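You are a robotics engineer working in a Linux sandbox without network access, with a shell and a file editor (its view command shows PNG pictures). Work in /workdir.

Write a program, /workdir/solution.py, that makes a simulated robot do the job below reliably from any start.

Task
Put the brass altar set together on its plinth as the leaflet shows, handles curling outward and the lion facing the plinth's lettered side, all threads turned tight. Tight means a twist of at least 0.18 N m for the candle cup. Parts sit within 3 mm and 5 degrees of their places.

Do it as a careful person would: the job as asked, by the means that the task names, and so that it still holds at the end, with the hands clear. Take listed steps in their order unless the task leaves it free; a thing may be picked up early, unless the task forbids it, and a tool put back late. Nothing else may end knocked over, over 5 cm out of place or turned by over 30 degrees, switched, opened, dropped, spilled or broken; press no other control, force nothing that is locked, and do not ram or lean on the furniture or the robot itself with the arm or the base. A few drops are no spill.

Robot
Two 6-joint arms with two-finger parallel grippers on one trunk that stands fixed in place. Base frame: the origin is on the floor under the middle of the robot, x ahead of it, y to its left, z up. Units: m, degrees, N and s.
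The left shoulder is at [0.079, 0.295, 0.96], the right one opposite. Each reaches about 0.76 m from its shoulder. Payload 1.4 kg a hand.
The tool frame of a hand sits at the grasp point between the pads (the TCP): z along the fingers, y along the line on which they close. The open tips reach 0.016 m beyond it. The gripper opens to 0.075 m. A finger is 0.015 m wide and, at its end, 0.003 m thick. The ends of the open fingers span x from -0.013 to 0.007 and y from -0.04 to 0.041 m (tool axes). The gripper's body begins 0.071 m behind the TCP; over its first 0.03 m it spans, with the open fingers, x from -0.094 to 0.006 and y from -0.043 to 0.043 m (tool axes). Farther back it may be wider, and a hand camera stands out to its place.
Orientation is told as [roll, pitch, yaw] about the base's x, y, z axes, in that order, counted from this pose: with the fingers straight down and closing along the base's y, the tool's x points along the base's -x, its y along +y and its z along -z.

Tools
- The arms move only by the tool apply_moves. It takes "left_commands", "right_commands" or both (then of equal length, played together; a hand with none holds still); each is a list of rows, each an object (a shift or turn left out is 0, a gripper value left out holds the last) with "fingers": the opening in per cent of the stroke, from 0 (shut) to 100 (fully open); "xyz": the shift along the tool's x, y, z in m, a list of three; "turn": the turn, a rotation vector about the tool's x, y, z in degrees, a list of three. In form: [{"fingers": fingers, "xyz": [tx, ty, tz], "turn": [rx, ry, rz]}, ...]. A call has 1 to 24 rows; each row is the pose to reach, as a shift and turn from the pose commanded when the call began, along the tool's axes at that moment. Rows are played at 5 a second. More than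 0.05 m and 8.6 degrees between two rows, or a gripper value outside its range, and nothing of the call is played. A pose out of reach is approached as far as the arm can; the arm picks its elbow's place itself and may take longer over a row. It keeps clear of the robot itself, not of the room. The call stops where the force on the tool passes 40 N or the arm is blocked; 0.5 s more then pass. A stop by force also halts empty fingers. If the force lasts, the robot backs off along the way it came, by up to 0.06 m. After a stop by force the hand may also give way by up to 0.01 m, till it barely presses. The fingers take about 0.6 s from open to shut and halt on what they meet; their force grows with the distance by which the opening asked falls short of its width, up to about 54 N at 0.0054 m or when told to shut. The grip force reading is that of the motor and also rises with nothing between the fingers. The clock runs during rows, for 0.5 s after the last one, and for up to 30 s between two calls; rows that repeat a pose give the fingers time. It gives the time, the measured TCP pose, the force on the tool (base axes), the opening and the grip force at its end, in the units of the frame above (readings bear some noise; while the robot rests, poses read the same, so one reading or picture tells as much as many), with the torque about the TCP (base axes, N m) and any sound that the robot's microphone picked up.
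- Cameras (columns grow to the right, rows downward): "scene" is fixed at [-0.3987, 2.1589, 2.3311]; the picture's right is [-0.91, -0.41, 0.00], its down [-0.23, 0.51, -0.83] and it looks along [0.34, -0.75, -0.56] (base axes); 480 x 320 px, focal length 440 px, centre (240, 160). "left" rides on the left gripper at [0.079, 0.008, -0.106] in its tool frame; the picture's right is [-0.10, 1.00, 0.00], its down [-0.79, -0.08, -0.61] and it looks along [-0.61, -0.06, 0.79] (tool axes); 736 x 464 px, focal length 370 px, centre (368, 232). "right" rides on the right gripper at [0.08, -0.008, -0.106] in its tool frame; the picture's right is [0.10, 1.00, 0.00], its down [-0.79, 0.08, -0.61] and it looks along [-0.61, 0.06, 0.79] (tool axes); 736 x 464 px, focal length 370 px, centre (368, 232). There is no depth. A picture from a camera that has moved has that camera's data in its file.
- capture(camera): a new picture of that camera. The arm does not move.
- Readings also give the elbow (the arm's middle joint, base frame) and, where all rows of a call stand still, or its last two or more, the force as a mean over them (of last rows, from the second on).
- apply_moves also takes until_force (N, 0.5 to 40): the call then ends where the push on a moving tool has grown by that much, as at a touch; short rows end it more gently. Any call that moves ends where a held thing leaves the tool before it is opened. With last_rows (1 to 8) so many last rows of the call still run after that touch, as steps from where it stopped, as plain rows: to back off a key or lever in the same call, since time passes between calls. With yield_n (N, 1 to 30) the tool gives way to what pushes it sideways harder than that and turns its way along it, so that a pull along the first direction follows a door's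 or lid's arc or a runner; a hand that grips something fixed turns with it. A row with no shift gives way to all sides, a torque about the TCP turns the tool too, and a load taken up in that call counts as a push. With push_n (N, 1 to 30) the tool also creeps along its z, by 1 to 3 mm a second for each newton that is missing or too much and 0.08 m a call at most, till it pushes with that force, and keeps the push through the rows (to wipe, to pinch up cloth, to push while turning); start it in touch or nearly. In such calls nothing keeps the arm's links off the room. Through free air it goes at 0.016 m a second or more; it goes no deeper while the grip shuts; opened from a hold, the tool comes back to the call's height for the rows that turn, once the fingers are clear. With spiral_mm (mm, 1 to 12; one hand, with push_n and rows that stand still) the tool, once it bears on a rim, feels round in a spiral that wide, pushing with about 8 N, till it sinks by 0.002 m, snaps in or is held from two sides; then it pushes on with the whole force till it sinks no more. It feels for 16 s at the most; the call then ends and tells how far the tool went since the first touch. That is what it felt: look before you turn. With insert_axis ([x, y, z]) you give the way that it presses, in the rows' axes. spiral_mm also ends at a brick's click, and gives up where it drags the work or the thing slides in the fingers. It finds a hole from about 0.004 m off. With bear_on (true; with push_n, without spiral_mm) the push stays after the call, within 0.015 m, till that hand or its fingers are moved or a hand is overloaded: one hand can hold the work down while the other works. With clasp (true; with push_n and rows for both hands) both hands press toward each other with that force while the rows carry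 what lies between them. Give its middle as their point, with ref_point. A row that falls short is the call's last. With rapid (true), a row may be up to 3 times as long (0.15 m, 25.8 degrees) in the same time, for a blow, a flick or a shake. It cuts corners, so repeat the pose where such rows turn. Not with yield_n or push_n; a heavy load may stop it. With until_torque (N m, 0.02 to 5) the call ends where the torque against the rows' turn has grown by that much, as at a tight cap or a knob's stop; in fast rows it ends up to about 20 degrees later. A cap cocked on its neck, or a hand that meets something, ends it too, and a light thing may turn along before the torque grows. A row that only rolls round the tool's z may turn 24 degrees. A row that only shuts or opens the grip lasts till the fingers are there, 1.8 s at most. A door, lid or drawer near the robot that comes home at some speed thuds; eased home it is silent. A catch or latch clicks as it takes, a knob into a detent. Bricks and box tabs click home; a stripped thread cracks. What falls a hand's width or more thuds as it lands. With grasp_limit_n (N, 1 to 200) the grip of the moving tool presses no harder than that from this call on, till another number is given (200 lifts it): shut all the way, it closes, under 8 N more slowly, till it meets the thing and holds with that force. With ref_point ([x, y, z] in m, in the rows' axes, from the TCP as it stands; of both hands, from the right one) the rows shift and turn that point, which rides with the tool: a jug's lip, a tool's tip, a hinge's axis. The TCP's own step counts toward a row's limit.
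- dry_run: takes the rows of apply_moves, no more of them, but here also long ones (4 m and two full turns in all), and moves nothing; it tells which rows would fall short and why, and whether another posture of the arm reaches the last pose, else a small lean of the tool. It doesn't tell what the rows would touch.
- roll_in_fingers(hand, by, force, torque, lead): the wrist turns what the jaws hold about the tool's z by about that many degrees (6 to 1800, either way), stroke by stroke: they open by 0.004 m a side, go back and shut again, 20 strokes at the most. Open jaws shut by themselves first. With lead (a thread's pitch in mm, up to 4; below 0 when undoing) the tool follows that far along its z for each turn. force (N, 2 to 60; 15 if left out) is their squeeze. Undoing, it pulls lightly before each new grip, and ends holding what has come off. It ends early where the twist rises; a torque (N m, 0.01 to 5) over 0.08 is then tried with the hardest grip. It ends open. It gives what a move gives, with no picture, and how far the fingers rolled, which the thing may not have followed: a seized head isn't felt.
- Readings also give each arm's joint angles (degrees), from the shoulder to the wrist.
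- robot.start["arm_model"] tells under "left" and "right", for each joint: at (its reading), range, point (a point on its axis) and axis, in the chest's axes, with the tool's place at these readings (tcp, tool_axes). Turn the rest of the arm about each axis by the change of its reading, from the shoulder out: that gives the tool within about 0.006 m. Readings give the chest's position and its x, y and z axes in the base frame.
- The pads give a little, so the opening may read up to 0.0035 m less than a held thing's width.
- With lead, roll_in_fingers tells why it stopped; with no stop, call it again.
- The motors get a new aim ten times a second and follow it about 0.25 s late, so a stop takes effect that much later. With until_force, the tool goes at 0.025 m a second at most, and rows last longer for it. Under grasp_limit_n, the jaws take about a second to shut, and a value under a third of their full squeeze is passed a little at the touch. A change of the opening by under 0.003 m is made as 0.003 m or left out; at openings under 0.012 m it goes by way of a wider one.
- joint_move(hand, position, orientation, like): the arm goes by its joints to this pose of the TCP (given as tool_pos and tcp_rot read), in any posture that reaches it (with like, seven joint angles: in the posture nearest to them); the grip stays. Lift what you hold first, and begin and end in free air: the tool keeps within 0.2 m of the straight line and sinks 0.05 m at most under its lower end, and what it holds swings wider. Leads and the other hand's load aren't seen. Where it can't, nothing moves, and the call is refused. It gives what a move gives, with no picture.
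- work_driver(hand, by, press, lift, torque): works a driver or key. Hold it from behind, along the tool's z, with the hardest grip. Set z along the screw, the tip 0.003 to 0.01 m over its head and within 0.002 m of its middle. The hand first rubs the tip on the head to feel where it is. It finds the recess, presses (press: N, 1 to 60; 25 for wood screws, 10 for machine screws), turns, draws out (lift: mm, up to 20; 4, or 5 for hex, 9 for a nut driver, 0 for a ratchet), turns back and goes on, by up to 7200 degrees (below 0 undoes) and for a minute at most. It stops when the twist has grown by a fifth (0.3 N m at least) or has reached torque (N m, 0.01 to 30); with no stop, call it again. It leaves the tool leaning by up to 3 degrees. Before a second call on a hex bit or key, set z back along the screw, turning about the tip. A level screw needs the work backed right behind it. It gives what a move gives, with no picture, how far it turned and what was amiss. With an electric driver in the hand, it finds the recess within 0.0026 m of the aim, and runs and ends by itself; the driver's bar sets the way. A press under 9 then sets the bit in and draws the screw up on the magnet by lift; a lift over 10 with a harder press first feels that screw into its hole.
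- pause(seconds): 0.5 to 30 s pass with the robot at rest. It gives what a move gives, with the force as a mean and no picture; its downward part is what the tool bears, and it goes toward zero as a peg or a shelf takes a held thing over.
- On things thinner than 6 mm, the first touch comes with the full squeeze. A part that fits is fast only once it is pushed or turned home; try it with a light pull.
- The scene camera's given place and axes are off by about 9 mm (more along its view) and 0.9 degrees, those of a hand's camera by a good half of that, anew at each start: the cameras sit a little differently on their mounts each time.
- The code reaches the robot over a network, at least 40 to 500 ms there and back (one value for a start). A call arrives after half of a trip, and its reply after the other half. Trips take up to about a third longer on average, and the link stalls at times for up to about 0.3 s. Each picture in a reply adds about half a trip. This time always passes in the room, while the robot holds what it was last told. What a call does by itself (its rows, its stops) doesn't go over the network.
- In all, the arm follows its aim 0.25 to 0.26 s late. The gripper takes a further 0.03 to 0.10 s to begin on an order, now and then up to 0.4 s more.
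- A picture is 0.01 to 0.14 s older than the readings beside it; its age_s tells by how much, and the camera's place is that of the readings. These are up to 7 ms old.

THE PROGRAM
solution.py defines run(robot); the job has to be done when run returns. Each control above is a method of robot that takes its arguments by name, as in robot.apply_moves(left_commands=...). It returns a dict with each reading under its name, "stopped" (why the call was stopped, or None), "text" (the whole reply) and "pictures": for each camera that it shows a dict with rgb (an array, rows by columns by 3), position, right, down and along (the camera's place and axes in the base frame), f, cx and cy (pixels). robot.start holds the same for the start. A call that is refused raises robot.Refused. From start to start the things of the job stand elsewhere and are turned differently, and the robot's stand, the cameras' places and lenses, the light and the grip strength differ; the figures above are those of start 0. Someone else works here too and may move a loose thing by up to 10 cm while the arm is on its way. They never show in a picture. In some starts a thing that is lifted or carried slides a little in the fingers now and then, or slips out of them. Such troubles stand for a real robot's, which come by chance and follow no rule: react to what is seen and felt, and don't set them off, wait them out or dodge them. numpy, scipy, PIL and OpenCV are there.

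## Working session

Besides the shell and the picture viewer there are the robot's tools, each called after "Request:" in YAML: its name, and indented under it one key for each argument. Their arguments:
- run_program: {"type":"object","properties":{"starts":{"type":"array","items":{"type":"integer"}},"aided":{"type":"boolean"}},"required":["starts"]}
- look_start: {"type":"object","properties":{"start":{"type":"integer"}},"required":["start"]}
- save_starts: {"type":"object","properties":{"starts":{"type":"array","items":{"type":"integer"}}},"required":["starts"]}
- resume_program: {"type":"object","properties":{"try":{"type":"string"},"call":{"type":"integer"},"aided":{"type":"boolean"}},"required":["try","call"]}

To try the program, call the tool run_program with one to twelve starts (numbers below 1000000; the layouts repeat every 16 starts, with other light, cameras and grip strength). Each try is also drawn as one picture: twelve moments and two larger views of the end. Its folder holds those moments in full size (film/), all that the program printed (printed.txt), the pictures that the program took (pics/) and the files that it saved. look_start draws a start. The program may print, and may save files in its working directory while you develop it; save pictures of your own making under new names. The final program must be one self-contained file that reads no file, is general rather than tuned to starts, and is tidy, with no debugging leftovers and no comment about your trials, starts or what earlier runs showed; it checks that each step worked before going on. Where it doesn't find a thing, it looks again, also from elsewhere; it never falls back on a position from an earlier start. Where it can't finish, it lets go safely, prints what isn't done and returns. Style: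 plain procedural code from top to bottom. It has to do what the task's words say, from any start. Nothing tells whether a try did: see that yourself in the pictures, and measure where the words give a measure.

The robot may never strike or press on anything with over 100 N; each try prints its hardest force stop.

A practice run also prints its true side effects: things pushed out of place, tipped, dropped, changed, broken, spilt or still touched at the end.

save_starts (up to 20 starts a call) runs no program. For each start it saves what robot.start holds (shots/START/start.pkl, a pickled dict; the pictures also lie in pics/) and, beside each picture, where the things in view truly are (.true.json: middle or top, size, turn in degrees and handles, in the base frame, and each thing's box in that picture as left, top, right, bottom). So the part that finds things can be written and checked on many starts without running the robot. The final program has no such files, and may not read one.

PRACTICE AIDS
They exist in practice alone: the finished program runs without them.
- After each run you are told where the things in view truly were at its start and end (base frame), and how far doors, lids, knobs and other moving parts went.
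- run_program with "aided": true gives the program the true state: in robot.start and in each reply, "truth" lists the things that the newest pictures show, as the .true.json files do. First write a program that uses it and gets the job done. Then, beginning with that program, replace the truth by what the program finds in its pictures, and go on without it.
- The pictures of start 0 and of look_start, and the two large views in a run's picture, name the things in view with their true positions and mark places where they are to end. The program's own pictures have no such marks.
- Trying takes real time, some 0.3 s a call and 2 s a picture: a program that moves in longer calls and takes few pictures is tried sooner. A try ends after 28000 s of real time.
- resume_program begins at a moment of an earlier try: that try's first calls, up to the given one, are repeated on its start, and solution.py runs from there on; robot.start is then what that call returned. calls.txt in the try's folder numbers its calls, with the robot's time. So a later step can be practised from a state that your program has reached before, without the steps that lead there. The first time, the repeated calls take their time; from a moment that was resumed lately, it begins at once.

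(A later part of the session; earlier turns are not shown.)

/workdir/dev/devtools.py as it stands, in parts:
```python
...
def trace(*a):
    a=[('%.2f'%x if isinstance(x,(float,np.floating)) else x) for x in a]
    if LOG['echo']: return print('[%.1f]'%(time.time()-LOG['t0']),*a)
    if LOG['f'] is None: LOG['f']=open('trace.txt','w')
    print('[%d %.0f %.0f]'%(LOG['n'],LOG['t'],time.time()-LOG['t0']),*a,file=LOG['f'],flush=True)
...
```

View /workdir/tmp/m.png

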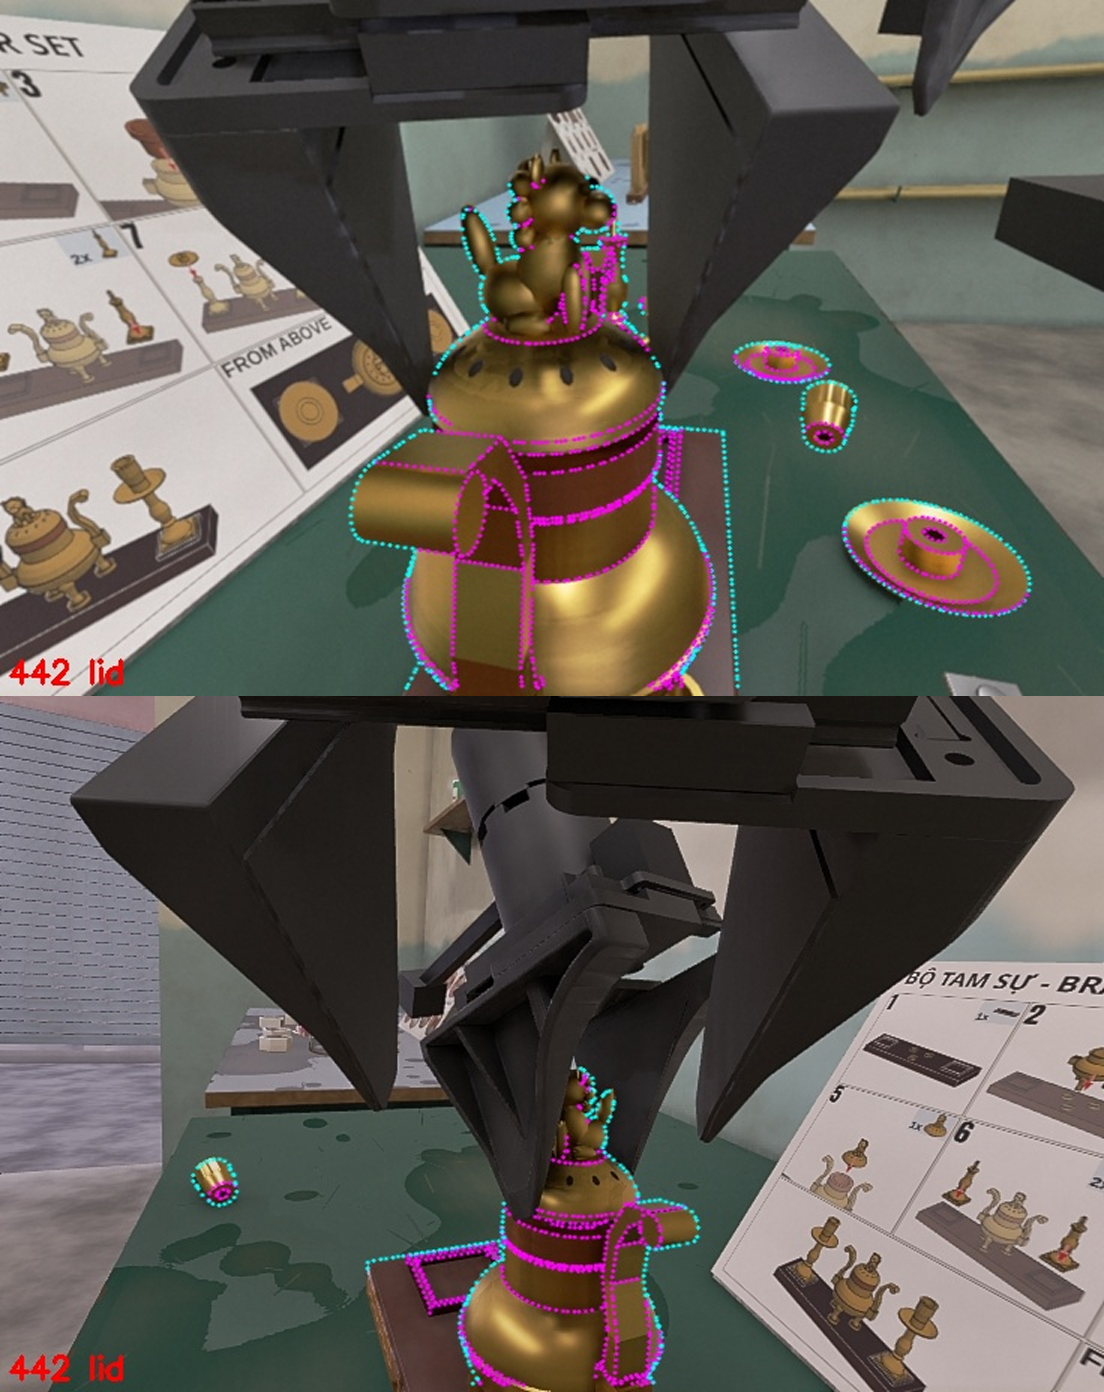

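```bash
cd /workdir; sed -n 712,840p runs/047_start47/trace.txt | grep -v " see " | cut -c1-150 | head -120
```

```text
[762 1334 3269] MOVE candlestick 2 left place 0.73 25.00 59.88 59.70
[773 1360 3300] grasp error [-0.67  0.37 -0.45  0.02  0.02 -0.18]
[774 1362 3302] closed 24.80 25.00 54.50
[778 1377 3331]   watch 1.61 0.30 [-0.34 -0.78  0.53] 0.01
[785 1396 3372]   lower [ 2.29 -2.38 15.35] 0.00 0.35 [0.0, 0.0, -3.1]
[786 1400 3377]   lower [ 0.25 -1.48 14.07] 0.73 0.41 [0.8, -1.1, -2.9]
[787 1402 3379]   lower [-0.71 -0.21 12.29] 0.58 0.29 [-0.2, -0.5, -2.2]
[788 1402 3381]   lower [-0.85 -0.78 10.37] 0.37 0.20 [0.6, 0.6, -1.2]
[789 1404 3383]   lower [-0.36 -0.2   7.88] -0.30 0.19 [-0.4, -0.4, -0.6]
[790 1405 3386]   lower [-0.22  0.52  6.2 ] 0.02 0.26 [1.1, -0.6, -2.3]
[791 1406 3388]   lower [0.52 0.53 4.4 ] 0.21 0.27 [-1.0, 0.3, -1.1]
[792 1407 3390]   lower [ 0.7  -0.19  3.71] 1.53 0.29 [-7.1, 1.5, 6.4]
[793 1408 3393]   lower [ 4.05 -1.02  4.58] 4.40 1.07 [-7.5, 1.0, 5.7]
[794 1409 3395]   lower [ 4.05 -0.61  4.78] 4.70 1.03 [-5.3, 1.2, 3.4]
[795 1412 3402]   lower [ 2.24 -0.01  2.98] 2.70 0.45 [0.7, -0.6, -1.3]
[796 1413 3405]   lower [2.45 0.26 1.78] 3.30 0.55 [0.8, -0.1, -1.2]
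[797 1414 3407]   lower [ 2.37 -0.55  1.88] 4.60 0.64 [0.3, -0.1, -2.0]
[798 1417 3415]   lower [2.56 0.12 1.68] 4.30 0.56 [1.3, 0.0, -1.6]
[799 1420 3422]   lower [2.24 0.4  1.78] 4.60 0.48 [2.1, -0.3, -2.8]
[802 1421 3431] seated? [-1.    0.87  3.24] 1.88
[808 1437 3474]   lower [-3.02  2.03 16.37] 0.00 0.93 [0.4, -0.3, -1.9]
[809 1442 3480]   lower [-1.77  0.57 14.62] 0.26 0.41 [-0.3, -0.1, -2.1]
[810 1443 3481]   lower [-2.03  0.29 11.85] -0.65 0.66 [-1.9, 0.6, -1.7]
[811 1444 3483]   lower [ 0.23  0.61 11.03] 0.86 0.12 [-0.3, -0.4, -1.1]
[812 1445 3484]   lower [0.03 0.42 8.74] 0.14 0.12 [-0.2, 0.1, -1.9]
[813 1446 3486]   lower [0.13 0.32 6.95] 0.28 0.12 [-0.4, 1.2, -1.1]
[814 1447 3488]   lower [ 0.54 -0.37  5.16] 0.49 0.20 [-0.6, -0.5, -1.2]
[815 1448 3490]   lower [ 1.89 -0.28  4.75] 2.08 0.51 [-5.1, 2.3, 4.5]
[816 1449 3492]   lower [ 4.18 -1.51  5.63] 4.96 1.21 [-4.6, 0.6, 3.8]
[817 1450 3495]   lower [ 4.19 -1.43  6.11] 4.98 1.18 [-1.7, 1.6, 2.2]
[818 1453 3501]   lower [ 0.89 -0.45  3.95] 2.33 0.30 [1.5, 0.6, -2.9]
[819 1454 3504]   lower [ 0.61 -0.78  3.45] 3.84 0.19 [0.5, 0.3, -0.8]
[820 1455 3506]   lower [ 1.13 -0.05  3.05] 4.10 0.26 [0.7, -1.5, -0.4]
[821 1458 3515]   lower [1.53 0.78 2.35] 3.80 0.41 [1.5, -0.8, -2.6]
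[822 1461 3523]   lower [2.15 0.38 2.23] 4.38 0.57 [1.5, -0.1, -3.1]
[825 1462 3532] seated? [-1.09 -0.18  3.53] 2.71
[831 1476 3569]   lower [-2.33  0.28 16.76] 0.00 0.85 [0.1, -0.5, -1.0]
[832 1480 3573]   lower [-1.98 -0.3  15.69] 0.93 0.69 [-0.6, 0.5, -2.0]
[833 1481 3574]   lower [-0.68 -0.81 13.17] -0.05 0.30 [-0.6, -0.2, -1.6]
[834 1482 3576]   lower [-0.6  -0.1  11.29] 0.09 0.36 [-0.5, 0.1, -1.6]
[835 1483 3577]   lower [ 0.4   0.04 10.38] 1.14 0.23 [0.0, 0.2, -2.1]
[836 1484 3579]   lower [ 0.11 -0.87  7.78] -0.03 0.17 [-0.1, 0.7, -1.2]
[837 1485 3581]   lower [-0.11 -0.82  5.2 ] -0.61 0.18 [-0.4, 0.0, -2.0]
[838 1486 3582]   lower [ 1.05 -0.74  4.8 ] 0.99 0.53 [-6.1, 0.9, 2.8]
[839 1487 3585]   lower [ 1.8  -0.69  4.69] 2.88 0.80 [-5.3, 0.2, 3.8]
[840 1488 3587]   lower [ 3.37 -1.66  5.19] 5.00 1.24 [-8.2, 1.7, 5.4]
[841 1491 3593]   lower [1.84 0.2  2.8 ] 2.11 0.48 [2.7, -0.2, -2.7]
[842 1492 3596]   lower [ 2.87 -0.91  2.09] 3.40 0.67 [-1.7, 0.5, 0.4]
[843 1493 3598]   lower [3.37 0.37 2.  ] 4.41 0.67 [-3.4, -0.1, 2.5]
[844 1496 3605]   lower [ 3.08 -0.19  2.09] 4.59 0.68 [1.6, 0.0, -2.0]
[845 1499 3613]   lower [1.49 0.69 1.9 ] 4.31 0.35 [1.0, -0.2, -2.2]
[848 1500 3621] seated? [-1.08  0.68  3.2 ] 2.73
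[854 1511 3646]   lower [-3.63  0.08 16.79] 0.00 0.71 [0.8, 0.7, -1.5]
[855 1515 3651]   lower [-2.31  0.14 14.85] 0.06 0.41 [-0.4, -0.6, -1.3]
[856 1516 3652]   lower [-1.63  0.7  12.97] 0.15 0.51 [-1.0, -0.6, -1.8]
[857 1517 3654]   lower [-0.32 -0.28 11.17] 0.27 0.25 [-0.2, 0.6, -1.9]
[858 1518 3655]   lower [-0.54 -0.36  8.88] -0.15 0.26 [-0.9, 0.1, -1.0]
[859 1519 3656]   lower [-0.13 -0.26  6.79] -0.16 0.26 [-1.3, -0.2, -0.7]
[860 1520 3658]   lower [-0.01 -0.37  5.5 ] 0.54 0.25 [-5.5, 1.1, 2.2]
[861 1522 3660]   lower [ 2.61 -1.07  5.97] 3.02 0.85 [-6.6, 1.6, 4.6]
[862 1523 3663]   lower [ 3.56 -1.35  6.26] 4.79 1.23 [-5.1, 1.3, 2.6]
[863 1526 3669]   lower [ 1.59 -0.21  3.88] 2.12 0.46 [0.1, 0.1, -3.3]
[864 1527 3671]   lower [ 0.96 -0.09  2.4 ] 2.63 0.36 [0.6, -0.4, -2.3]
[865 1528 3673]   lower [2.14 0.21 1.79] 3.89 0.61 [-0.7, 0.3, 1.9]
[866 1529 3676]   lower [ 2.46 -0.59  1.88] 4.60 0.67 [-3.3, 0.9, 2.6]
[867 1532 3683]   lower [ 2.57 -0.48  2.28] 4.90 0.63 [0.4, -0.1, -1.3]
[868 1535 3689]   lower [1.11 0.3  2.39] 4.61 0.31 [1.1, 0.0, -2.4]
[871 1536 3697] seated? [-1.7   0.63  3.74] 3.80
[877 1548 3729]   lower [-0.93  0.41 16.54] 0.00 0.59 [1.4, -0.4, -1.3]
[878 1552 3734]   lower [-1.72  0.62 14.75] 0.21 0.68 [-0.5, 0.1, -1.1]
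[879 1553 3735]   lower [-0.69  0.36 12.25] -0.39 0.26 [-0.4, 0.4, -0.9]
[880 1554 3737]   lower [ 0.09 -0.55 11.05] 0.60 0.17 [0.4, -0.4, -1.2]
[881 1555 3739]   lower [-0.02 -0.92  8.17] -0.58 0.14 [-0.7, 0.5, -0.2]
[882 1556 3740]   lower [-0.23 -0.75  5.59] -1.16 0.17 [-1.3, -0.7, -0.8]
[883 1557 3742]   lower [0.51 0.35 4.9 ] 0.15 0.11 [-1.0, 0.3, -1.5]
[884 1558 3745]   lower [ 1.14 -0.53  4.4 ] 1.65 0.34 [-5.2, 0.9, 3.5]
[885 1559 3748]   lower [ 3.69 -0.56  4.82] 4.07 1.15 [-6.2, 0.3, 4.7]
[886 1560 3750]   lower [ 3.79 -0.36  4.92] 4.60 1.15 [-4.6, 0.3, 2.3]
[887 1564 3759]   lower [ 1.15 -0.03  2.69] 2.27 0.32 [0.5, 0.4, -2.5]
[888 1564 3761]   lower [ 1.14 -0.21  2.09] 3.68 0.28 [0.2, 0.6, -0.6]
[889 1566 3764]   lower [1.08 0.15 1.6 ] 4.00 0.39 [1.8, 0.5, -2.1]
[890 1569 3770]   lower [ 2.7  -0.16  1.51] 4.41 0.43 [-0.4, -0.1, 0.2]
[891 1572 3778]   lower [2.07 0.11 1.51] 4.50 0.34 [0.2, -0.7, -2.2]
[894 1573 3785] seated? [-1.1   0.01  3.39] 1.88
[897 1577 3806] SETBACK the candlestick 2 does not go into its place
[897 1577 3806] CK candlestick 2
[897 1577 3806] MOVE candlestick 2 left place 0.40 25.00 68.97 71.09
[899 1596 3827]   watch 1.57 0.30 [-0.34 -0.78  0.53] 0.01
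[905 1614 3866]   lower [-1.51  0.54 15.64] 0.00 0.43 [-1.3, -0.3, -1.6]
[906 1619 3872]   lower [-1.02  0.24 14.49] 0.86 0.52 [-0.9, -0.1, -1.5]
[907 1620 3874]   lower [-0.07 -0.07 12.27] 0.21 0.39 [-1.4, -0.2, -1.3]
[908 1621 3876]   lower [ 1.08 -0.05 10.59] 0.42 0.43 [-0.6, 0.8, -0.6]
[909 1622 3877]   lower [1.16 0.03 9.69] 1.32 0.34 [-0.4, 0.5, -1.1]
[910 1623 3879]   lower [0.84 0.04 9.  ] 0.36 0.27 [0.5, 0.5, -1.9]
[911 1624 3880]   lower [0.61 0.22 9.12] 0.70 0.25 [0.8, -1.1, -0.9]
[912 1625 3881]   lower [-0.32 -0.25  6.93] 0.16 0.17 [1.2, 0.3, -1.2]
[913 1626 3883]   lower [-0.33 -0.24  4.35] -0.42 0.21 [0.6, -0.5, -2.1]
[914 1627 3885]   lower [-0.3   0.14  2.37] -0.40 0.17 [-1.2, -1.0, -1.4]
[915 1628 3887]   lower [-0.42 -0.29  0.39] -0.38 0.28 [-1.8, 0.1, -1.5]
[916 1629 3890]   lower [ 0.15 -0.36 -0.12] 1.12 0.25 [-5.9, 0.0, 2.5]
[917 1630 3893]   lower [ 2.24 -1.24  0.38] 3.62 0.87 [-5.8, 1.9, 2.6]
[918 1631 3896]   lower [ 3.09 -1.35  0.39] 4.51 1.17 [-8.5, 0.7, 4.4]
[921 1632 3902] seated? [-0.21 -0.48  1.78] 2.33
[926 1639 3920] PLACED candlestick 2
[926 1639 3920]   misfit candlestick 2 [ 0.12 -0.26  0.43] 0.22
[926 1639 3921] CK drip pan 1
```

```bash
cd /workdir; grep -h -c "seated?" runs/04[47]_start*/trace.txt | tr '\n' ' '; echo; grep -h "SETBACK" runs/04[47]_start*/trace.txt | sed 's/^\[[^]]*\] //' | cut -c1-110 | sed 's/row [0-9]*/row N/' | sort | uniq -c | sort -rn; ls runs/047_start47/ -la | head -20; cat runs/047_start47/calls.txt | tail -3
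```

```text
11 12 13 15 0 12 11 12 13 12 15 11 26 11 11 11 12 11 12 26 
     12 SETBACK the censer cannot be brought to its place from where it seems to be
      5 SETBACK the lid does not go into its place
      4 SETBACK the left arm was stopped on its way: stopped in row N (left hand): the held thing left the tool; the c
      2 SETBACK the drip pan 1 is not where it should be
      2 SETBACK the censer is not where it should be
      1 SETBACK the right arm was stopped on its way: stopped in row N (right hand): the held thing left the tool; the
      1 SETBACK the lid is not where it should be
      1 SETBACK the handle 2 is not where it should be
      1 SETBACK the handle 2 has slid in the fingers
      1 SETBACK the fingers did not close on the candlestick 1
      1 SETBACK the censer has slid in the fingers
      1 SETBACK the candlestick 2 does not sit well
      1 SETBACK the candlestick 2 does not go into its place
      1 SETBACK the candlestick 1 has slid in the fingers
      1 SETBACK the candle cup 2 is not where it should be
      1 SETBACK the candle cup 2 does not sit well
      1 SETBACK the candle cup 1 is not where it should be
      1 SETBACK the ash cup is not where it should be
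      1 SETBACK no free way for the left arm
      1 SETBACK Traceback (most recent call last):
total 1800
drwxr-xr-x  7 agent agent    4096 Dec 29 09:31 .
drwxr-xr-x 97 agent agent    4096 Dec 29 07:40 ..
-rw-r--r--  1 agent agent  100639 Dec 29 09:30 calls.log
-rw-r--r--  1 agent agent   31215 Jan  1  1970 calls.txt
drwxr-xr-x  2 agent agent    4096 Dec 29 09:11 ck
drwxr-xr-x  2 agent agent    4096 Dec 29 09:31 film
-rw-r--r--  1 agent agent 1425649 Jan  1  1970 film.png
drwxr-xr-x  2 agent agent    4096 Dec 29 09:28 obs
drwxr-xr-x  2 agent agent   20480 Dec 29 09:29 pics
-rw-r--r--  1 agent agent     322 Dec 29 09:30 printed.txt
drwxr-xr-x  2 agent agent   12288 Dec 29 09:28 snaps
-rw-r--r--  1 agent agent  114526 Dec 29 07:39 solution.py
-rw-r--r--  1 agent agent   97562 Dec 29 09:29 trace.txt
1312 2644.7 s apply_moves
1313 2645.0 s capture
1314 2673.6 s apply_moves
```

```bash
cd /workdir; grep -A14 "SETBACK Traceback" runs/04[47]_start*/trace.txt | cut -c1-200; grep -B3 -A3 "no free way" runs/04[47]_start*/trace.txt | cut -c1-200
```

```text
runs/044_start38/trace.txt:[28 37 66] SETBACK Traceback (most recent call last):
runs/044_start38/trace.txt-  File "solution.py", line 2323, in get_bearings
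runs/044_start38/trace.txt-    calibrate(look_round("left", attempt) + look_round("right", attempt))
runs/044_start38/trace.txt-    ~~~~~~~~~^^^^^^^^^^^^^^^^^^^^^^^^^^^^^^^^^^^^^^^^^^^^^^^^^^^^^^^^^^^^
runs/044_start38/trace.txt-  File "solution.py", line 1353, in calibrate
runs/044_start38/trace.txt-    good = find_plinth(views, priors)
runs/044_start38/trace.txt-  File "solution.py", line 1125, in find_plinth
runs/044_start38/trace.txt-    raise Setback("the plinth is not seen by both hands")
runs/044_start38/trace.txt-<run_path>.Setback: the plinth is not seen by both hands
runs/044_start38/trace.txt-
runs/044_start38/trace.txt-[56 78 123]   sight left 0 [ 0.96 77.    0.92  0.78 61.    0.89]
runs/044_start38/trace.txt-[56 78 124]   sight left 1 [ 0.8  80.    0.65  0.28 77.    0.36]
runs/044_start38/trace.txt-[56 78 125]   sight left 0 [ 0.96 81.    0.95  0.76 56.    0.84]
runs/044_start38/trace.txt-[56 78 125]   sight left 1 [  0.94  83.     0.95   0.05 111.     0.05]
runs/044_start38/trace.txt-[56 78 126]   sight left 0 [  0.99 201.     0.97   0.92 147.     0.89]
runs/044_start44/trace.txt-[408 668 1529]   misfit candlestick 2 [ 0.54 -0.06  0.59] 0.95
runs/044_start44/trace.txt-[408 668 1529] CK drip pan 1
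runs/044_start44/trace.txt-[408 668 1530] MOVE drip pan 1 left place 0.28 23.80 35.40 35.00
runs/044_start44/trace.txt:[412 689 1559] SETBACK no free way for the left arm
runs/044_start44/trace.txt-[412 689 1559] CK drip pan 1
runs/044_start44/trace.txt-[412 689 1560] MOVE drip pan 1 right place 0.29 23.80 35.37 35.00
runs/044_start44/trace.txt-[416 701 1572]   see [1.61 1.61 1.61 1.61] candlestick 1 0.58/35 candle cup 1 0.88/21 drip pan 1 0.98/144 plinth 0.91/55 [-0.09  0.13  0.11 -0.1   0.1  -0.06] [-1.09  0.56  
```

```bash
cd /workdir; cat dev/p6_scene.py
```

```text
# ---------------------------------------------------------------- finding the furniture

CELL = 0.004
CELLS = np.stack(np.meshgrid(np.arange(0.16, 0.96, CELL), np.arange(-0.8, 0.8, CELL), indexing="ij"), -1)
JOINT_SPREAD = np.eye(6) * np.radians(1.3) ** 2
ARM_SPREAD = np.diag(np.radians([0.7, 0.3, 0.3, 4, 3, 4]) ** 2)
MOUNT_SPREAD = spread(6, 4, 6, 0.5, 0.5, 0.5)
ON_TABLE = spread(15, 15, 0.02, 0.02, 0.02, 5)
PLINTH = ["plinth", "rings"]


def table_map(views, paint, height, bias=0.0):
    """How much each cell of a level plane over the table looks like a material, over all views that show it."""
    points, total, count = np.dstack([CELLS, np.full(CELLS.shape[:2], table_height() + height)]), 0.0, 0.3
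    for view in each(views):
        u = pixels(view, points)
        seen = in_picture(u) * (1.0 - sample(cover(view, own_parts(view["hand"]), 4), u))
        total, count = total + seen * (sample(view["paints"][paint], u) / 255 - bias), count + seen
    return np.float32(total / count)


def match_boxes(chart, boxes, yaws, allowed=True):
    """The pose on the table where boxes (x0, x1, y0, y1, weight) gather the highest weighted mean from a map."""
    span = np.arange(-0.24, 0.241, CELL)
    best = (-np.inf, None)
    for yaw in yaws:
        x, y, _ = apply(turn("z", -yaw), np.stack(np.meshgrid(span, span, [0], indexing="ij"), -1)[:, :, 0]).T / MM
        masks = [((x > x0) & (x < x1) & (y > y0) & (y < y1), weight) for x0, x1, y0, y1, weight in boxes]
        score = cv2.filter2D(chart, -1, sum(weight * mask.T / mask.sum() for mask, weight in masks),
                             borderType=cv2.BORDER_CONSTANT) - 1 + allowed
        at = CELLS.reshape(-1, 2)[score.argmax()]
        best = max(best, (score.max(), shift(*at) @ turn("z", yaw)), key=lambda match: match[0])
    return best


def sight_plinth(views):
    """Pairs of a view and the plinth's pose in it, without trusting the views to agree.

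    The rings tell the lettered side from the back."""
    boxes = [(-175, 175, -55, 55, 1.3), (-195, 195, -75, 75, -0.6)]
    rough, sightings = match_boxes(table_map(views, "wood", PLINTH_TOP * MM), boxes, range(-180, 0, 4))[1], ([], [])
    priors, near = {"plinth": spread(8, 8, 14, 2, 2, 2)}, np.linalg.norm(CELLS - rough[:2, 3], axis=2) < 0.07
    for view in views:
        chart = table_map([view], "wood", PLINTH_TOP * MM, 0.35)
        T = match_boxes(chart, boxes[:1], heading(rough[:, 0]) + np.arange(-10, 11, 2), near)[1]
        for k in (0, 1):
            put("plinth", world("table") @ T @ turn("z", 180 * k), "table")
            for scale in (1, 0.3):
                seek([view], PLINTH, priors, scale)
            found = fit([view], PLINTH, priors)
            trace("  sight", view["hand"], k, np.array(list(found.values())).ravel())  # DEV
            if found["plinth"][0] > 0.75 and found["rings"][0] > 0.45 and min(f[1] for f in found.values()) > 28:
                sightings[k].append((view, world("plinth")))
    return max(sightings, key=len)


def find_plinth(views, priors):
    """Find the plinth; the frames in priors are corrected along. Returns the views that show it well."""
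    sightings = [pair for hand in SIDES for pair in sight_plinth([view for view in views if view["hand"] == hand])]
    good, priors = [view for view, _ in sightings], {**priors, "plinth": ON_TABLE * 4}
    if len({view["hand"] for view in good}) < 2:
        raise Setback("the plinth is not seen by both hands")
    seen = np.mean([T for _, T in sightings], 0)
    put("plinth", shift(*seen[:2, 3], table_height()) @ turn("z", heading(seen[:, 0])), "table")
    for view, (_, seen) in zip(each(good), sightings):
        hand = view["hand"]
        view["slack"] = np.radians(solve_joints(hand, world("plinth") @ inverse(seen) @ world(hand))[0] - joints(hand))
    stage(STATE["readings"])
    for slack in (2.0, 1.0, 0.5, 0.3):
        found = fit(good, PLINTH, priors, (2.5, 1.6), slack)
    trace("plinth", len(good), np.array(list(found.values())).ravel())  # DEV
    if agreement(found) < 0.5:
        raise Setback("the views of the plinth do not agree")
    return good


def find_furniture(views):
    """The table's top, the leaflet and the block that is screwed to the table."""
    green = cv2.morphologyEx(np.uint8(table_map(views, "green", 0) > 0.6), cv2.MORPH_OPEN, np.ones((7, 7), np.uint8))
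    patches = cv2.findContours(green, cv2.RETR_EXTERNAL, cv2.CHAIN_APPROX_SIMPLE)[0]
    rim = np.vstack([patch for patch in patches if cv2.contourArea(patch) * CELL ** 2 > 0.02])
    STATE["top"] = CELLS[tuple(cv2.convexHull(rim)[:, 0, ::-1].T)]
    card = [(-97, -60, -210, 210, 1.5), (-130, -101, -210, 210, -1), (-97, -70, -250, 250, -0.5)]
    bar = [(-45, 45, -15, 15, 1.6), (-55, 55, -32, 32, -1.4)]
    free = (np.abs((CELLS - world("plinth")[:2, 3]) @ world("plinth")[:2, :2]) > [0.19, 0.075]).any(-1)
    for kind, height, boxes in (("leaflet", 0, card), ("block", 0.018, bar)):
        chart = table_map(views, MODELS[kind]["paint"], height) * free
        score, T = match_boxes(chart, boxes, range(-176, 181, 4))
        trace(kind, score, T[:2, 3], heading(T[:, 0]))  # DEV
        if score > 0.25:
            add_frame(kind, "table", T, kind)


def inside_table(points):
    """How far points lie within the table's edge."""
    return -polygon_distance(STATE["top"], points[..., 0], points[..., 1])


# ---------------------------------------------------------------- finding the parts


def missing():
    return [name for name in PARTS if name not in FRAMES]


def support_along(origin, ray, height):
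    """Where a ray comes to a height over what lies under it: the plinth or the table."""
    for level in (PLINTH_TOP * MM, 0):
        point = origin + ray * (table_height() + level + height - origin[2]) / min(ray[2], -0.05)
        if level == 0 or (np.abs(apply(inverse(world("plinth")), point)[:2]) < [0.175, 0.055]).all():
            return point - height * UP


def hidden_in(view):
    return cover(view, [name for name in bodies() if name not in ("plinth", "leaflet")], 2)


def blobs(view, paint, hidden):
    """The pixels of each patch of a material that no known thing accounts for."""
    mask = cv2.morphologyEx(np.uint8(view["paints"][paint] > 128), cv2.MORPH_CLOSE, np.ones((3, 3), np.uint8))
    mask = cv2.morphologyEx(mask & (1 - hidden), cv2.MORPH_OPEN, np.ones((3, 3), np.uint8))
    count, labels, stats, _ = cv2.connectedComponentsWithStats(mask)
    return [np.argwhere(labels == k)[:, ::-1] for k in range(1, count) if stats[k, 4] > 150]


def hull_area(u):
    return cv2.contourArea(cv2.convexHull(np.float32(u)))


def likenesses(view, blob, hidden, kind):
    """For each way that a kind of part can lie: how well its silhouette can match a blob, and its pose then."""
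    model, C, middle, found = MODELS[kind], eye(view), blob.mean(0), []
    ray = C[:3, :3] @ pixel_ray(view["lens"], middle)
    for rest in model["rests"]:
        height = apply(rest, model["centre"])[2]
        foot = support_along(C[:3, 3], ray, height)
        cell = 0.004 * view["lens"][0] / apply(inverse(C), foot + height * UP)[2]
        if cell < 1.5 or inside_table(foot[None])[0] < -0.015:
            continue
        if not 0.45 < hull_area(blob) / hull_area(pixels(view, apply(shift(*foot) @ rest, model["hull"]))) < 1.7:
            continue
        size, grid = 48, middle + cell * (np.stack(np.mgrid[:48, :48], -1) - 23.5)
        shown = (sample(hidden, grid) == 0) & in_picture(grid)
        poses = shift(*foot) @ headings(kind, rest)
        u = project(view["lens"], apply(inverse(C) @ poses, model["skin"][::1 + len(model["skin"]) // 1500]))

        def raster(points):
            k = np.clip((points - middle) / cell + size / 2, 0, size - 1).astype(int)
            filled = np.zeros((len(points), size, size), bool)
            filled[np.arange(len(points))[:, None], k[..., 0], k[..., 1]] = True
            return filled & shown
        wanted = raster(blob[None])
        filled = raster(u).reshape(len(u), -1)
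        offset = middle - filled @ grid.reshape(-1, 2) / (filled.sum(1)[:, None] + 1e-6)
        filled = raster(u + offset[:, None])
        overlap = (filled & wanted).sum((1, 2)) / ((filled | wanted).sum((1, 2)) + 10)
        k = overlap.argmax()
        ray_to_centre = C[:3, :3] @ pixel_ray(view["lens"], middle + offset[k])
        unusual = lean(rest) > 1 and height > min(apply(R, model["centre"])[2] for R in model["rests"]) + 0.5 * MM
        T = shift(*support_along(C[:3, 3], ray_to_centre, height) - foot) @ poses[k]
        found.append((overlap[k] - 0.08 * unusual, kind, T))
    return found


def overlap_depth(kind, T, names):
    """How deep a part at a pose would stick in the named things."""
    return -room_from_things(apply(T, MODELS[kind]["skin"][::3]), 0.0, names, furniture=False).min()


def best_fit(views, name, poses, cov, slack=0.3):
    """Fit a part from each of several poses and leave it at the best. Returns what fit does for it."""
    results, parent = [], FRAMES[name]["parent"]
    for T in poses:
        put(name, T, parent)
        seek(views, [name], {name: cov}, tries=300, rounds=5)
        found = fit([dict(view) for view in views], [name], {name: cov}, slack=slack)[name]
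        results.append((found[0] + found[2], found, world(name)))
    _, found, T = max(results, key=lambda result: result[0])
    put(name, T, parent)
    return found


def settle_heading(views, name):
    """Tell the front of the lid and of the censer from their other sides."""
    turns = {"lid": np.arange(0, 360, 30), "censer": np.array([0, 180])}.get(name)
    if turns is not None:
        best_fit(views, name, world(name) @ turn("z", turns), spread(1.5, 1.5, 1.5, 0.5, 0.5, 8))


def guesses_from(views):
    """Kinds and poses of missing parts that would account for patches in the views, the likeliest first."""
    guesses, wanted = [], {PARTS[name] for name in missing()}
    if STATE["surveys"] and {"candlestick", "drip pan"} <= wanted:
        wanted.add("dressed candlestick")
    for view in each(views):
        hidden = hidden_in(view)
        for paint in ("brass", "copper"):
            kinds = [kind for kind in FOLDS if MODELS[kind]["paint"] == paint and kind in wanted]
            for blob in blobs(view, paint, hidden) if kinds else []:
                found = [like for kind in kinds for like in likenesses(view, blob, hidden, kind)]
                guesses += [like for like in found if like[0] > max(0.45, max(like[0] for like in found) - 0.12)]
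    return sorted(guesses, key=lambda guess: -guess[0])


def alike(kind, A, B):
    centre = MODELS[kind]["centre"]
    turns = np.sum((A @ symmetries(kind))[:, :3, :3] * B[:3, :3], (1, 2))
    return np.linalg.norm(apply(A, centre) - apply(B, centre)) < 0.025 and turns.max() > 1 + 2 * np.cos(np.radians(25))


def vacant(kind, T):
    """Whether a part could lie there, for all that is known."""
    centre = apply(T, MODELS[kind]["centre"])
    others = [apply(world(name), FRAMES[name]["model"]["centre"]) for name in PARTS if name in FRAMES]
    return overlap_depth(kind, T, obstacles()) < 0.005 and all(np.linalg.norm(c - centre) > 0.02 for c in others)


def identify(views):
    """Look in the views for the parts whose place is not known, and add those that are found."""
    before = None
    while missing() and missing() != before:
        before, tried, results = missing(), [], []
        for overlap, kind, T in guesses_from(views):
            rivals = [score for score, _, P in results if np.linalg.norm((P - T)[:3, 3]) < 0.03]
            if any(k == kind and alike(kind, T, P) for k, P in tried) or not vacant(kind, T) \
                    or max(rivals, default=0) > overlap + 1.75:
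                continue
            tried.append((kind, T))
            add_frame("guess", "table", np.eye(4), kind)
            share, count, inner = best_fit(views, "guess", [T], spread(6, 6, 2, 2, 2, 8))
            trace("  try", kind, overlap, lean(T), T[:2, 3], share, count, inner)  # DEV
            if share > 0.5 and count > 25:
                results.append((share + inner + overlap, kind, world("guess")))
            del FRAMES["guess"]
        for score, kind, T in sorted(results, key=lambda result: -result[0]):
            name = next((name for name in missing() if PARTS[name] == kind.removeprefix("dressed ")), None)
            if name and vacant(kind, T) and score > max(result[0] for result in results) - 0.6:
                add_frame(name, "table", inverse(world("table")) @ T, PARTS[name])
                for part in [part for part in missing() if PLACES[part][0] == name and kind != PARTS[name]]:
                    add_frame(part, *PLACES[part][:2], PARTS[part])
                settle_heading(views, name)


def lay_down(name):
    """Take a part to lie exactly in its nearest rest pose on the table, if it is close to that."""
    T, model = world(name), FRAMES[name]["model"]
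    rest = max(model["rests"], key=lambda rest: (symmetries(PARTS[name])[:, :3, :3] @ rest[2, :3] @ T[2, :3]).max())
    down = max(symmetries(PARTS[name])[:, :3, :3] @ rest[2, :3], key=lambda down: down @ T[2, :3])
    centre, height = apply(T, model["centre"]), table_height() + apply(rest, model["centre"])[2]
    if down @ T[2, :3] > np.cos(np.radians(12)) and abs(centre[2] - height) < 0.008 and with_riders(name) == [name]:
        R = Rotation.align_vectors([UP], [T[:3, :3] @ down])[0].as_matrix() @ T[:3, :3]
        put(name, pose(R, np.r_[centre[:2], height] - R @ model["centre"]), "table")


def known():
    return [name for name in PARTS if name in FRAMES]


def agreement(found):
    """The share of all outer edge points that a fit found."""
    return sum(f[0] * f[1] for f in found.values()) / (sum(f[1] for f in found.values()) + 20)


def lock_on(view, names):
    """Correct one view's joint angles until the named things lie where it shows them; tells whether they do."""
    hand, results = view["hand"], []
    errors = FRAMES[hand]["drift"]
    for scale in (0.05, 0.5, 1.0):
        trial = dict(view, slack=view["slack"] * (scale < 0.1))
        seek([trial], names, {hand: JOINT_SPREAD}, scale)
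        trial["slack"], FRAMES[hand]["drift"] = trial["slack"] + FRAMES[hand]["drift"] - errors, errors
        results.append((agreement(fit([trial], names, {}, slack=1.0)), trial["slack"]))
        if results[-1][0] > 0.75:
            break
    share, view["slack"] = max(results, key=lambda result: result[0])
    trace("  lock", hand, share, np.degrees(view["slack"]))  # DEV
    view["slack"] = view["slack"] * (share > 0.5)
    return share > 0.5


def calibrate(views):
    """Find the cameras' mounts, the joints' errors, the furniture and the parts from a round of views."""
    for hand in SIDES:
        own, mount = [view for view in views if view["hand"] == hand], {hand + " camera": MOUNT_SPREAD}
        seek(own[:3], own_parts(hand)[:2], mount)
        fit(own, own_parts(hand)[:2], mount)
    add_frame("plinth", "table", np.eye(4), "plinth")
    add_frame("rings", "plinth", np.eye(4), "rings")
    priors = {"left arm": ARM_SPREAD, "right arm": ARM_SPREAD, "table": spread(0.01, 0.01, 15, 0.01, 0.01, 0.01)}
    good = find_plinth(views, priors)
    find_furniture(views)
    for last in (False, False, True):
        identify(views if last else good)
        for name in known():
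            lay_down(name)
        free = {**priors, "plinth": ON_TABLE, **{name: spread(15, 15, 0.4, 0.7, 0.7, 5) for name in known()}}
        fit(good, known() + PLINTH, free, (4.0, 2.5, 1.6), 0.3)
        good = good if last else [view for view in views if lock_on(view, known() + PLINTH)]
        found = fit(good, known() + PLINTH, free, (1.6, 0.9), 0.3)
        trace("calibrated", len(good), joint_errors("left"), joint_errors("right"), np.array([f[0] for f in found.values()]))  # DEV
        for name in known():
            if not last and (found[name][0] < 0.85 or found[name][1] < 60):
                del FRAMES[name]
    find_furniture(views)
    for name in obstacles():
        put(name, world(name), FRAMES[name]["parent"])


# ---------------------------------------------------------------- looking round

# Where a hand looks from: ahead of and outward from its shoulder, and the azimuth and tilt of its fingers.
LOOKOUTS = [(0.17, 0.17, 10, 0), (0.33, 0.17, 10, 22), (0.34, -0.05, 0, 22),
            (0.18, -0.05, 0, 0), (0.18, -0.24, -10, 2), (0.33, -0.25, -10, 22)]


def look_round(hand, attempt=0):
    """Views of the table from one hand; each attempt takes them from somewhat different places."""
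    side, random, views = SIDES[hand], np.random.default_rng(attempt), []
    park(other(hand))
    for x, y, azimuth, tilt in LOOKOUTS + min(attempt, 2) * random.uniform(-1, 1, (6, 4)) * [0.025, 0.05, 12, 5]:
        goals = shoulder(hand) @ shift(x, side * y, 0.04) @ leaning(side * azimuth, tilt + np.arange(0, 21, 4))
        q, margin = solve_joints(hand, goals)
        fine = (margin > 3) & (clearance(hand, q, ARMS[hand]["opening"], carried(hand)) > 0.015)
        if fine.any():
            travel(hand, goals[fine.argmax()])
            views.append(look(hand))
    return views
```

```bash
cd /workdir; cat > tmp/t40.py <<'E'
import glob,re,numpy as np,collections,sys
np.set_printoptions(precision=2,suppress=True,linewidth=200)
D=collections.defaultdict(list)
pat=sys.argv[1] if len(sys.argv)>1 else '04[47]'
for f in sorted(glob.glob('runs/%s_start*/trace.txt'%pat)):
    L=open(f).read().split('\n'); low=[]; s=None
    for l in L:
        num=lambda t:[float(x) for x in re.findall(r'-?\d+\.?\d*(?:e-?\d+)?',t)]
        b=l.split('] ',1)[-1]
        if b.startswith('  lower'): low.append(num(b)[:4])
        elif b.startswith('seated?'): s=num(b); last=low; low=[]
        elif b.startswith('MOVE'): low=[]
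        elif b.startswith('PLACED'): name=b[7:].rstrip(' 12'); pend=name
        elif b.startswith('  misfit') and s is not None and 'pend' in dir() and pend:
            m=num(b.split('[')[1])
            D[pend].append(last[-1][:3]+s[:4]+m[:4]); pend=None
for k,v in D.items():
    v=np.array(v); print(k,len(v)); print('  mean',v.mean(0)); print('  sd  ',v.std(0)); print('  min ',v.min(0)); print('  max ',v.max(0))
E
python3 tmp/t40.py
```

```text
censer 19
  mean [ 2.03  0.31 -1.54  0.64 -0.09 -0.2   0.97  0.58 -0.02 -0.41  0.38]
  sd   [2.04 1.51 0.62 0.91 0.76 0.48 0.79 0.57 0.59 0.27 0.2 ]
  min  [-0.94 -2.1  -3.13 -2.2  -1.8  -0.94  0.16 -0.82 -1.06 -0.78  0.11]
  max  [ 6.48  3.16 -0.6   2.6   1.12  1.08  2.61  1.62  1.13  0.28  0.78]
ash cup 19
  mean [ 1.34 -0.78 -1.27  0.65 -0.13  0.12  0.6   0.34 -0.03 -0.02  0.34]
  sd   [1.05 1.09 0.73 0.36 0.47 0.45 0.51 0.25 0.29 0.21 0.11]
  min  [-0.02 -2.21 -2.47 -0.49 -0.89 -0.36  0.15 -0.18 -0.5  -0.35  0.19]
  max  [4.72 2.55 0.11 1.19 0.85 1.4  2.37 0.67 0.52 0.56 0.69]
handle 38
  mean [-0.21  0.05  0.05  0.05  0.15  0.86  1.12 -0.11 -0.31  0.86  1.24]
  sd   [1.22 1.33 1.14 0.47 0.51 0.38 0.51 0.33 0.92 0.31 0.67]
  min  [-2.7  -4.38 -2.13 -1.69 -0.86  0.28  0.04 -1.21 -2.32  0.23  0.14]
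  max  [2.06 2.24 2.52 0.84 1.34 2.15 2.14 0.45 2.23 1.49 2.84]
lid 19
  mean [ 0.58 -0.03 -1.16  0.85  0.18  0.03  0.67  0.55  0.22 -0.44  0.52]
  sd   [0.43 0.58 1.04 0.41 0.38 0.7  0.34 0.27 0.35 0.14 0.24]
  min  [-0.46 -1.02 -2.97 -0.16 -0.58 -0.54  0.1   0.04 -0.54 -0.76  0.18]
  max  [ 1.07  1.08  1.35  1.56  0.68  2.2   1.53  0.91  0.68 -0.21  1.17]
candlestick 39
  mean [ 1.16  0.12 -0.27  0.45  0.16  1.07  1.01  0.51  0.07  0.36  0.47]
  sd   [1.43 1.19 0.92 0.69 0.57 0.52 0.85 0.67 0.51 0.17 0.25]
  min  [-1.16 -2.68 -1.85 -0.68 -0.62  0.37  0.08 -0.38 -1.12 -0.07  0.12]
  max  [4.41 2.84 3.04 3.13 1.98 2.34 3.09 3.55 1.58 0.7  1.01]
drip pan 38
  mean [ 1.99  0.37 -1.22  1.07  0.02 -0.42  0.56  0.27 -0.06 -0.45  0.38]
  sd   [1.35 0.89 0.68 0.35 0.56 0.27 0.28 0.57 0.44 0.2  0.13]
  min  [ 0.07 -1.97 -2.67  0.44 -1.3  -0.91  0.05 -1.17 -1.06 -0.79  0.15]
  max  [5.32 2.19 0.33 1.91 1.13 0.19 1.45 1.12 0.79 0.01 0.62]
candle cup 39
  mean [ 0.66  0.48 -0.97  0.06 -0.07 -0.28  0.79 -0.07  0.01  0.01  0.6 ]
  sd   [1.   1.3  0.92 0.68 0.55 0.47 0.77 0.4  0.78 0.04 0.46]
  min  [-1.1  -2.46 -2.49 -1.67 -2.59 -1.34  0.09 -0.7  -0.94 -0.    0.06]
  max  [3.19 3.06 1.28 2.27 0.94 0.84 4.03 1.71 4.23 0.18 2.41]
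```

```bash
cd /workdir; cat > tmp/t41.py <<'E'
import glob,re,numpy as np,collections,sys
np.set_printoptions(precision=2,suppress=True,linewidth=200)
for thr in (1.5,1.0,0.5):
  D=collections.defaultdict(list)
  for f in sorted(glob.glob('runs/04[47]_start*/trace.txt')):
    L=open(f).read().split('\n'); low=[]; s=None
    for l in L:
        num=lambda t:[float(x) for x in re.findall(r'-?\d+\.?\d*(?:e-?\d+)?',t)]
        b=l.split('] ',1)[-1]
        if b.startswith('  lower'): low.append(num(b)[:4])
        elif b.startswith('seated?'): s=num(b); last=low; low=[]
        elif b.startswith('MOVE'): low=[]
        elif b.startswith('PLACED'):
            name=b[7:].rstrip(' 12'); k=next((i for i,x in enumerate(last) if x[2]<thr),len(last)-1)
            D[name].append(last[k]+[len(last)-1-k])
  print(thr)
  for k,v in D.items():
    v=np.array(v); print('  %-12s'%k,len(v),'mean',v.mean(0),'sd',v.std(0))
E
python3 tmp/t41.py
```

```text
1.5
  censer       19 mean [ 0.19 -0.07  0.48  0.52  3.47] sd [0.62 0.74 0.65 0.8  0.75]
  ash cup      19 mean [ 0.06 -0.11  0.66  0.29  3.53] sd [0.49 0.58 0.61 0.88 0.6 ]
  handle       38 mean [-0.16 -0.03  1.03  1.41  2.58] sd [0.92 0.8  0.59 1.76 1.25]
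  lid          19 mean [ 0.17 -0.05  0.39  1.12  2.79] sd [0.53 0.45 0.48 1.57 1.15]
  candlestick  39 mean [0.35 0.27 0.76 1.28 2.51] sd [0.95 0.99 0.56 1.35 1.03]
  drip pan     38 mean [0.13 0.12 0.57 0.56 3.42] sd [0.45 0.49 0.6  0.96 0.85]
  candle cup   39 mean [-0.27 -0.01  0.27  0.52  3.18] sd [0.66 0.63 0.82 1.16 0.87]
1.0
  censer       19 mean [ 0.22 -0.1   0.02  0.69  3.16] sd [0.55 0.73 0.44 0.7  0.59]
  ash cup      19 mean [ 0.22 -0.09  0.1   0.47  3.16] sd [0.55 0.55 0.56 0.81 0.59]
  handle       38 mean [-0.2  -0.03  0.77  2.03  1.97] sd [1.05 0.99 0.65 1.89 1.39]
  lid          19 mean [ 0.11 -0.07  0.27  1.27  2.58] sd [0.52 0.47 0.41 1.69 1.35]
  candlestick  39 mean [0.47 0.27 0.6  1.4  2.36] sd [0.96 0.97 0.55 1.38 1.05]
  drip pan     38 mean [ 0.17  0.18 -0.01  0.71  3.05] sd [0.43 0.5  0.59 1.03 0.94]
  candle cup   39 mean [-0.18 -0.02 -0.08  0.75  2.87] sd [0.71 0.69 0.66 1.17 0.88]
0.5
  censer       19 mean [ 0.3  -0.04 -0.17  0.7   3.05] sd [0.6  0.7  0.45 0.7  0.51]
  ash cup      19 mean [ 0.32 -0.07 -0.24  0.76  2.84] sd [0.54 0.66 0.5  0.93 0.59]
  handle       38 mean [-0.18 -0.05  0.49  2.37  1.63] sd [1.05 0.98 0.81 1.78 1.29]
  lid          19 mean [ 0.14 -0.04  0.17  1.28  2.53] sd [0.54 0.48 0.44 1.69 1.35]
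  candlestick  39 mean [0.61 0.13 0.28 2.02 1.87] sd [1.16 1.02 0.64 1.58 1.11]
  drip pan     38 mean [ 0.26  0.2  -0.3   0.84  2.84] sd [0.41 0.5  0.51 1.05 0.9 ]
  candle cup   39 mean [-0.12 -0.05 -0.22  1.05  2.62] sd [0.79 0.72 0.6  1.4  1.05]
```

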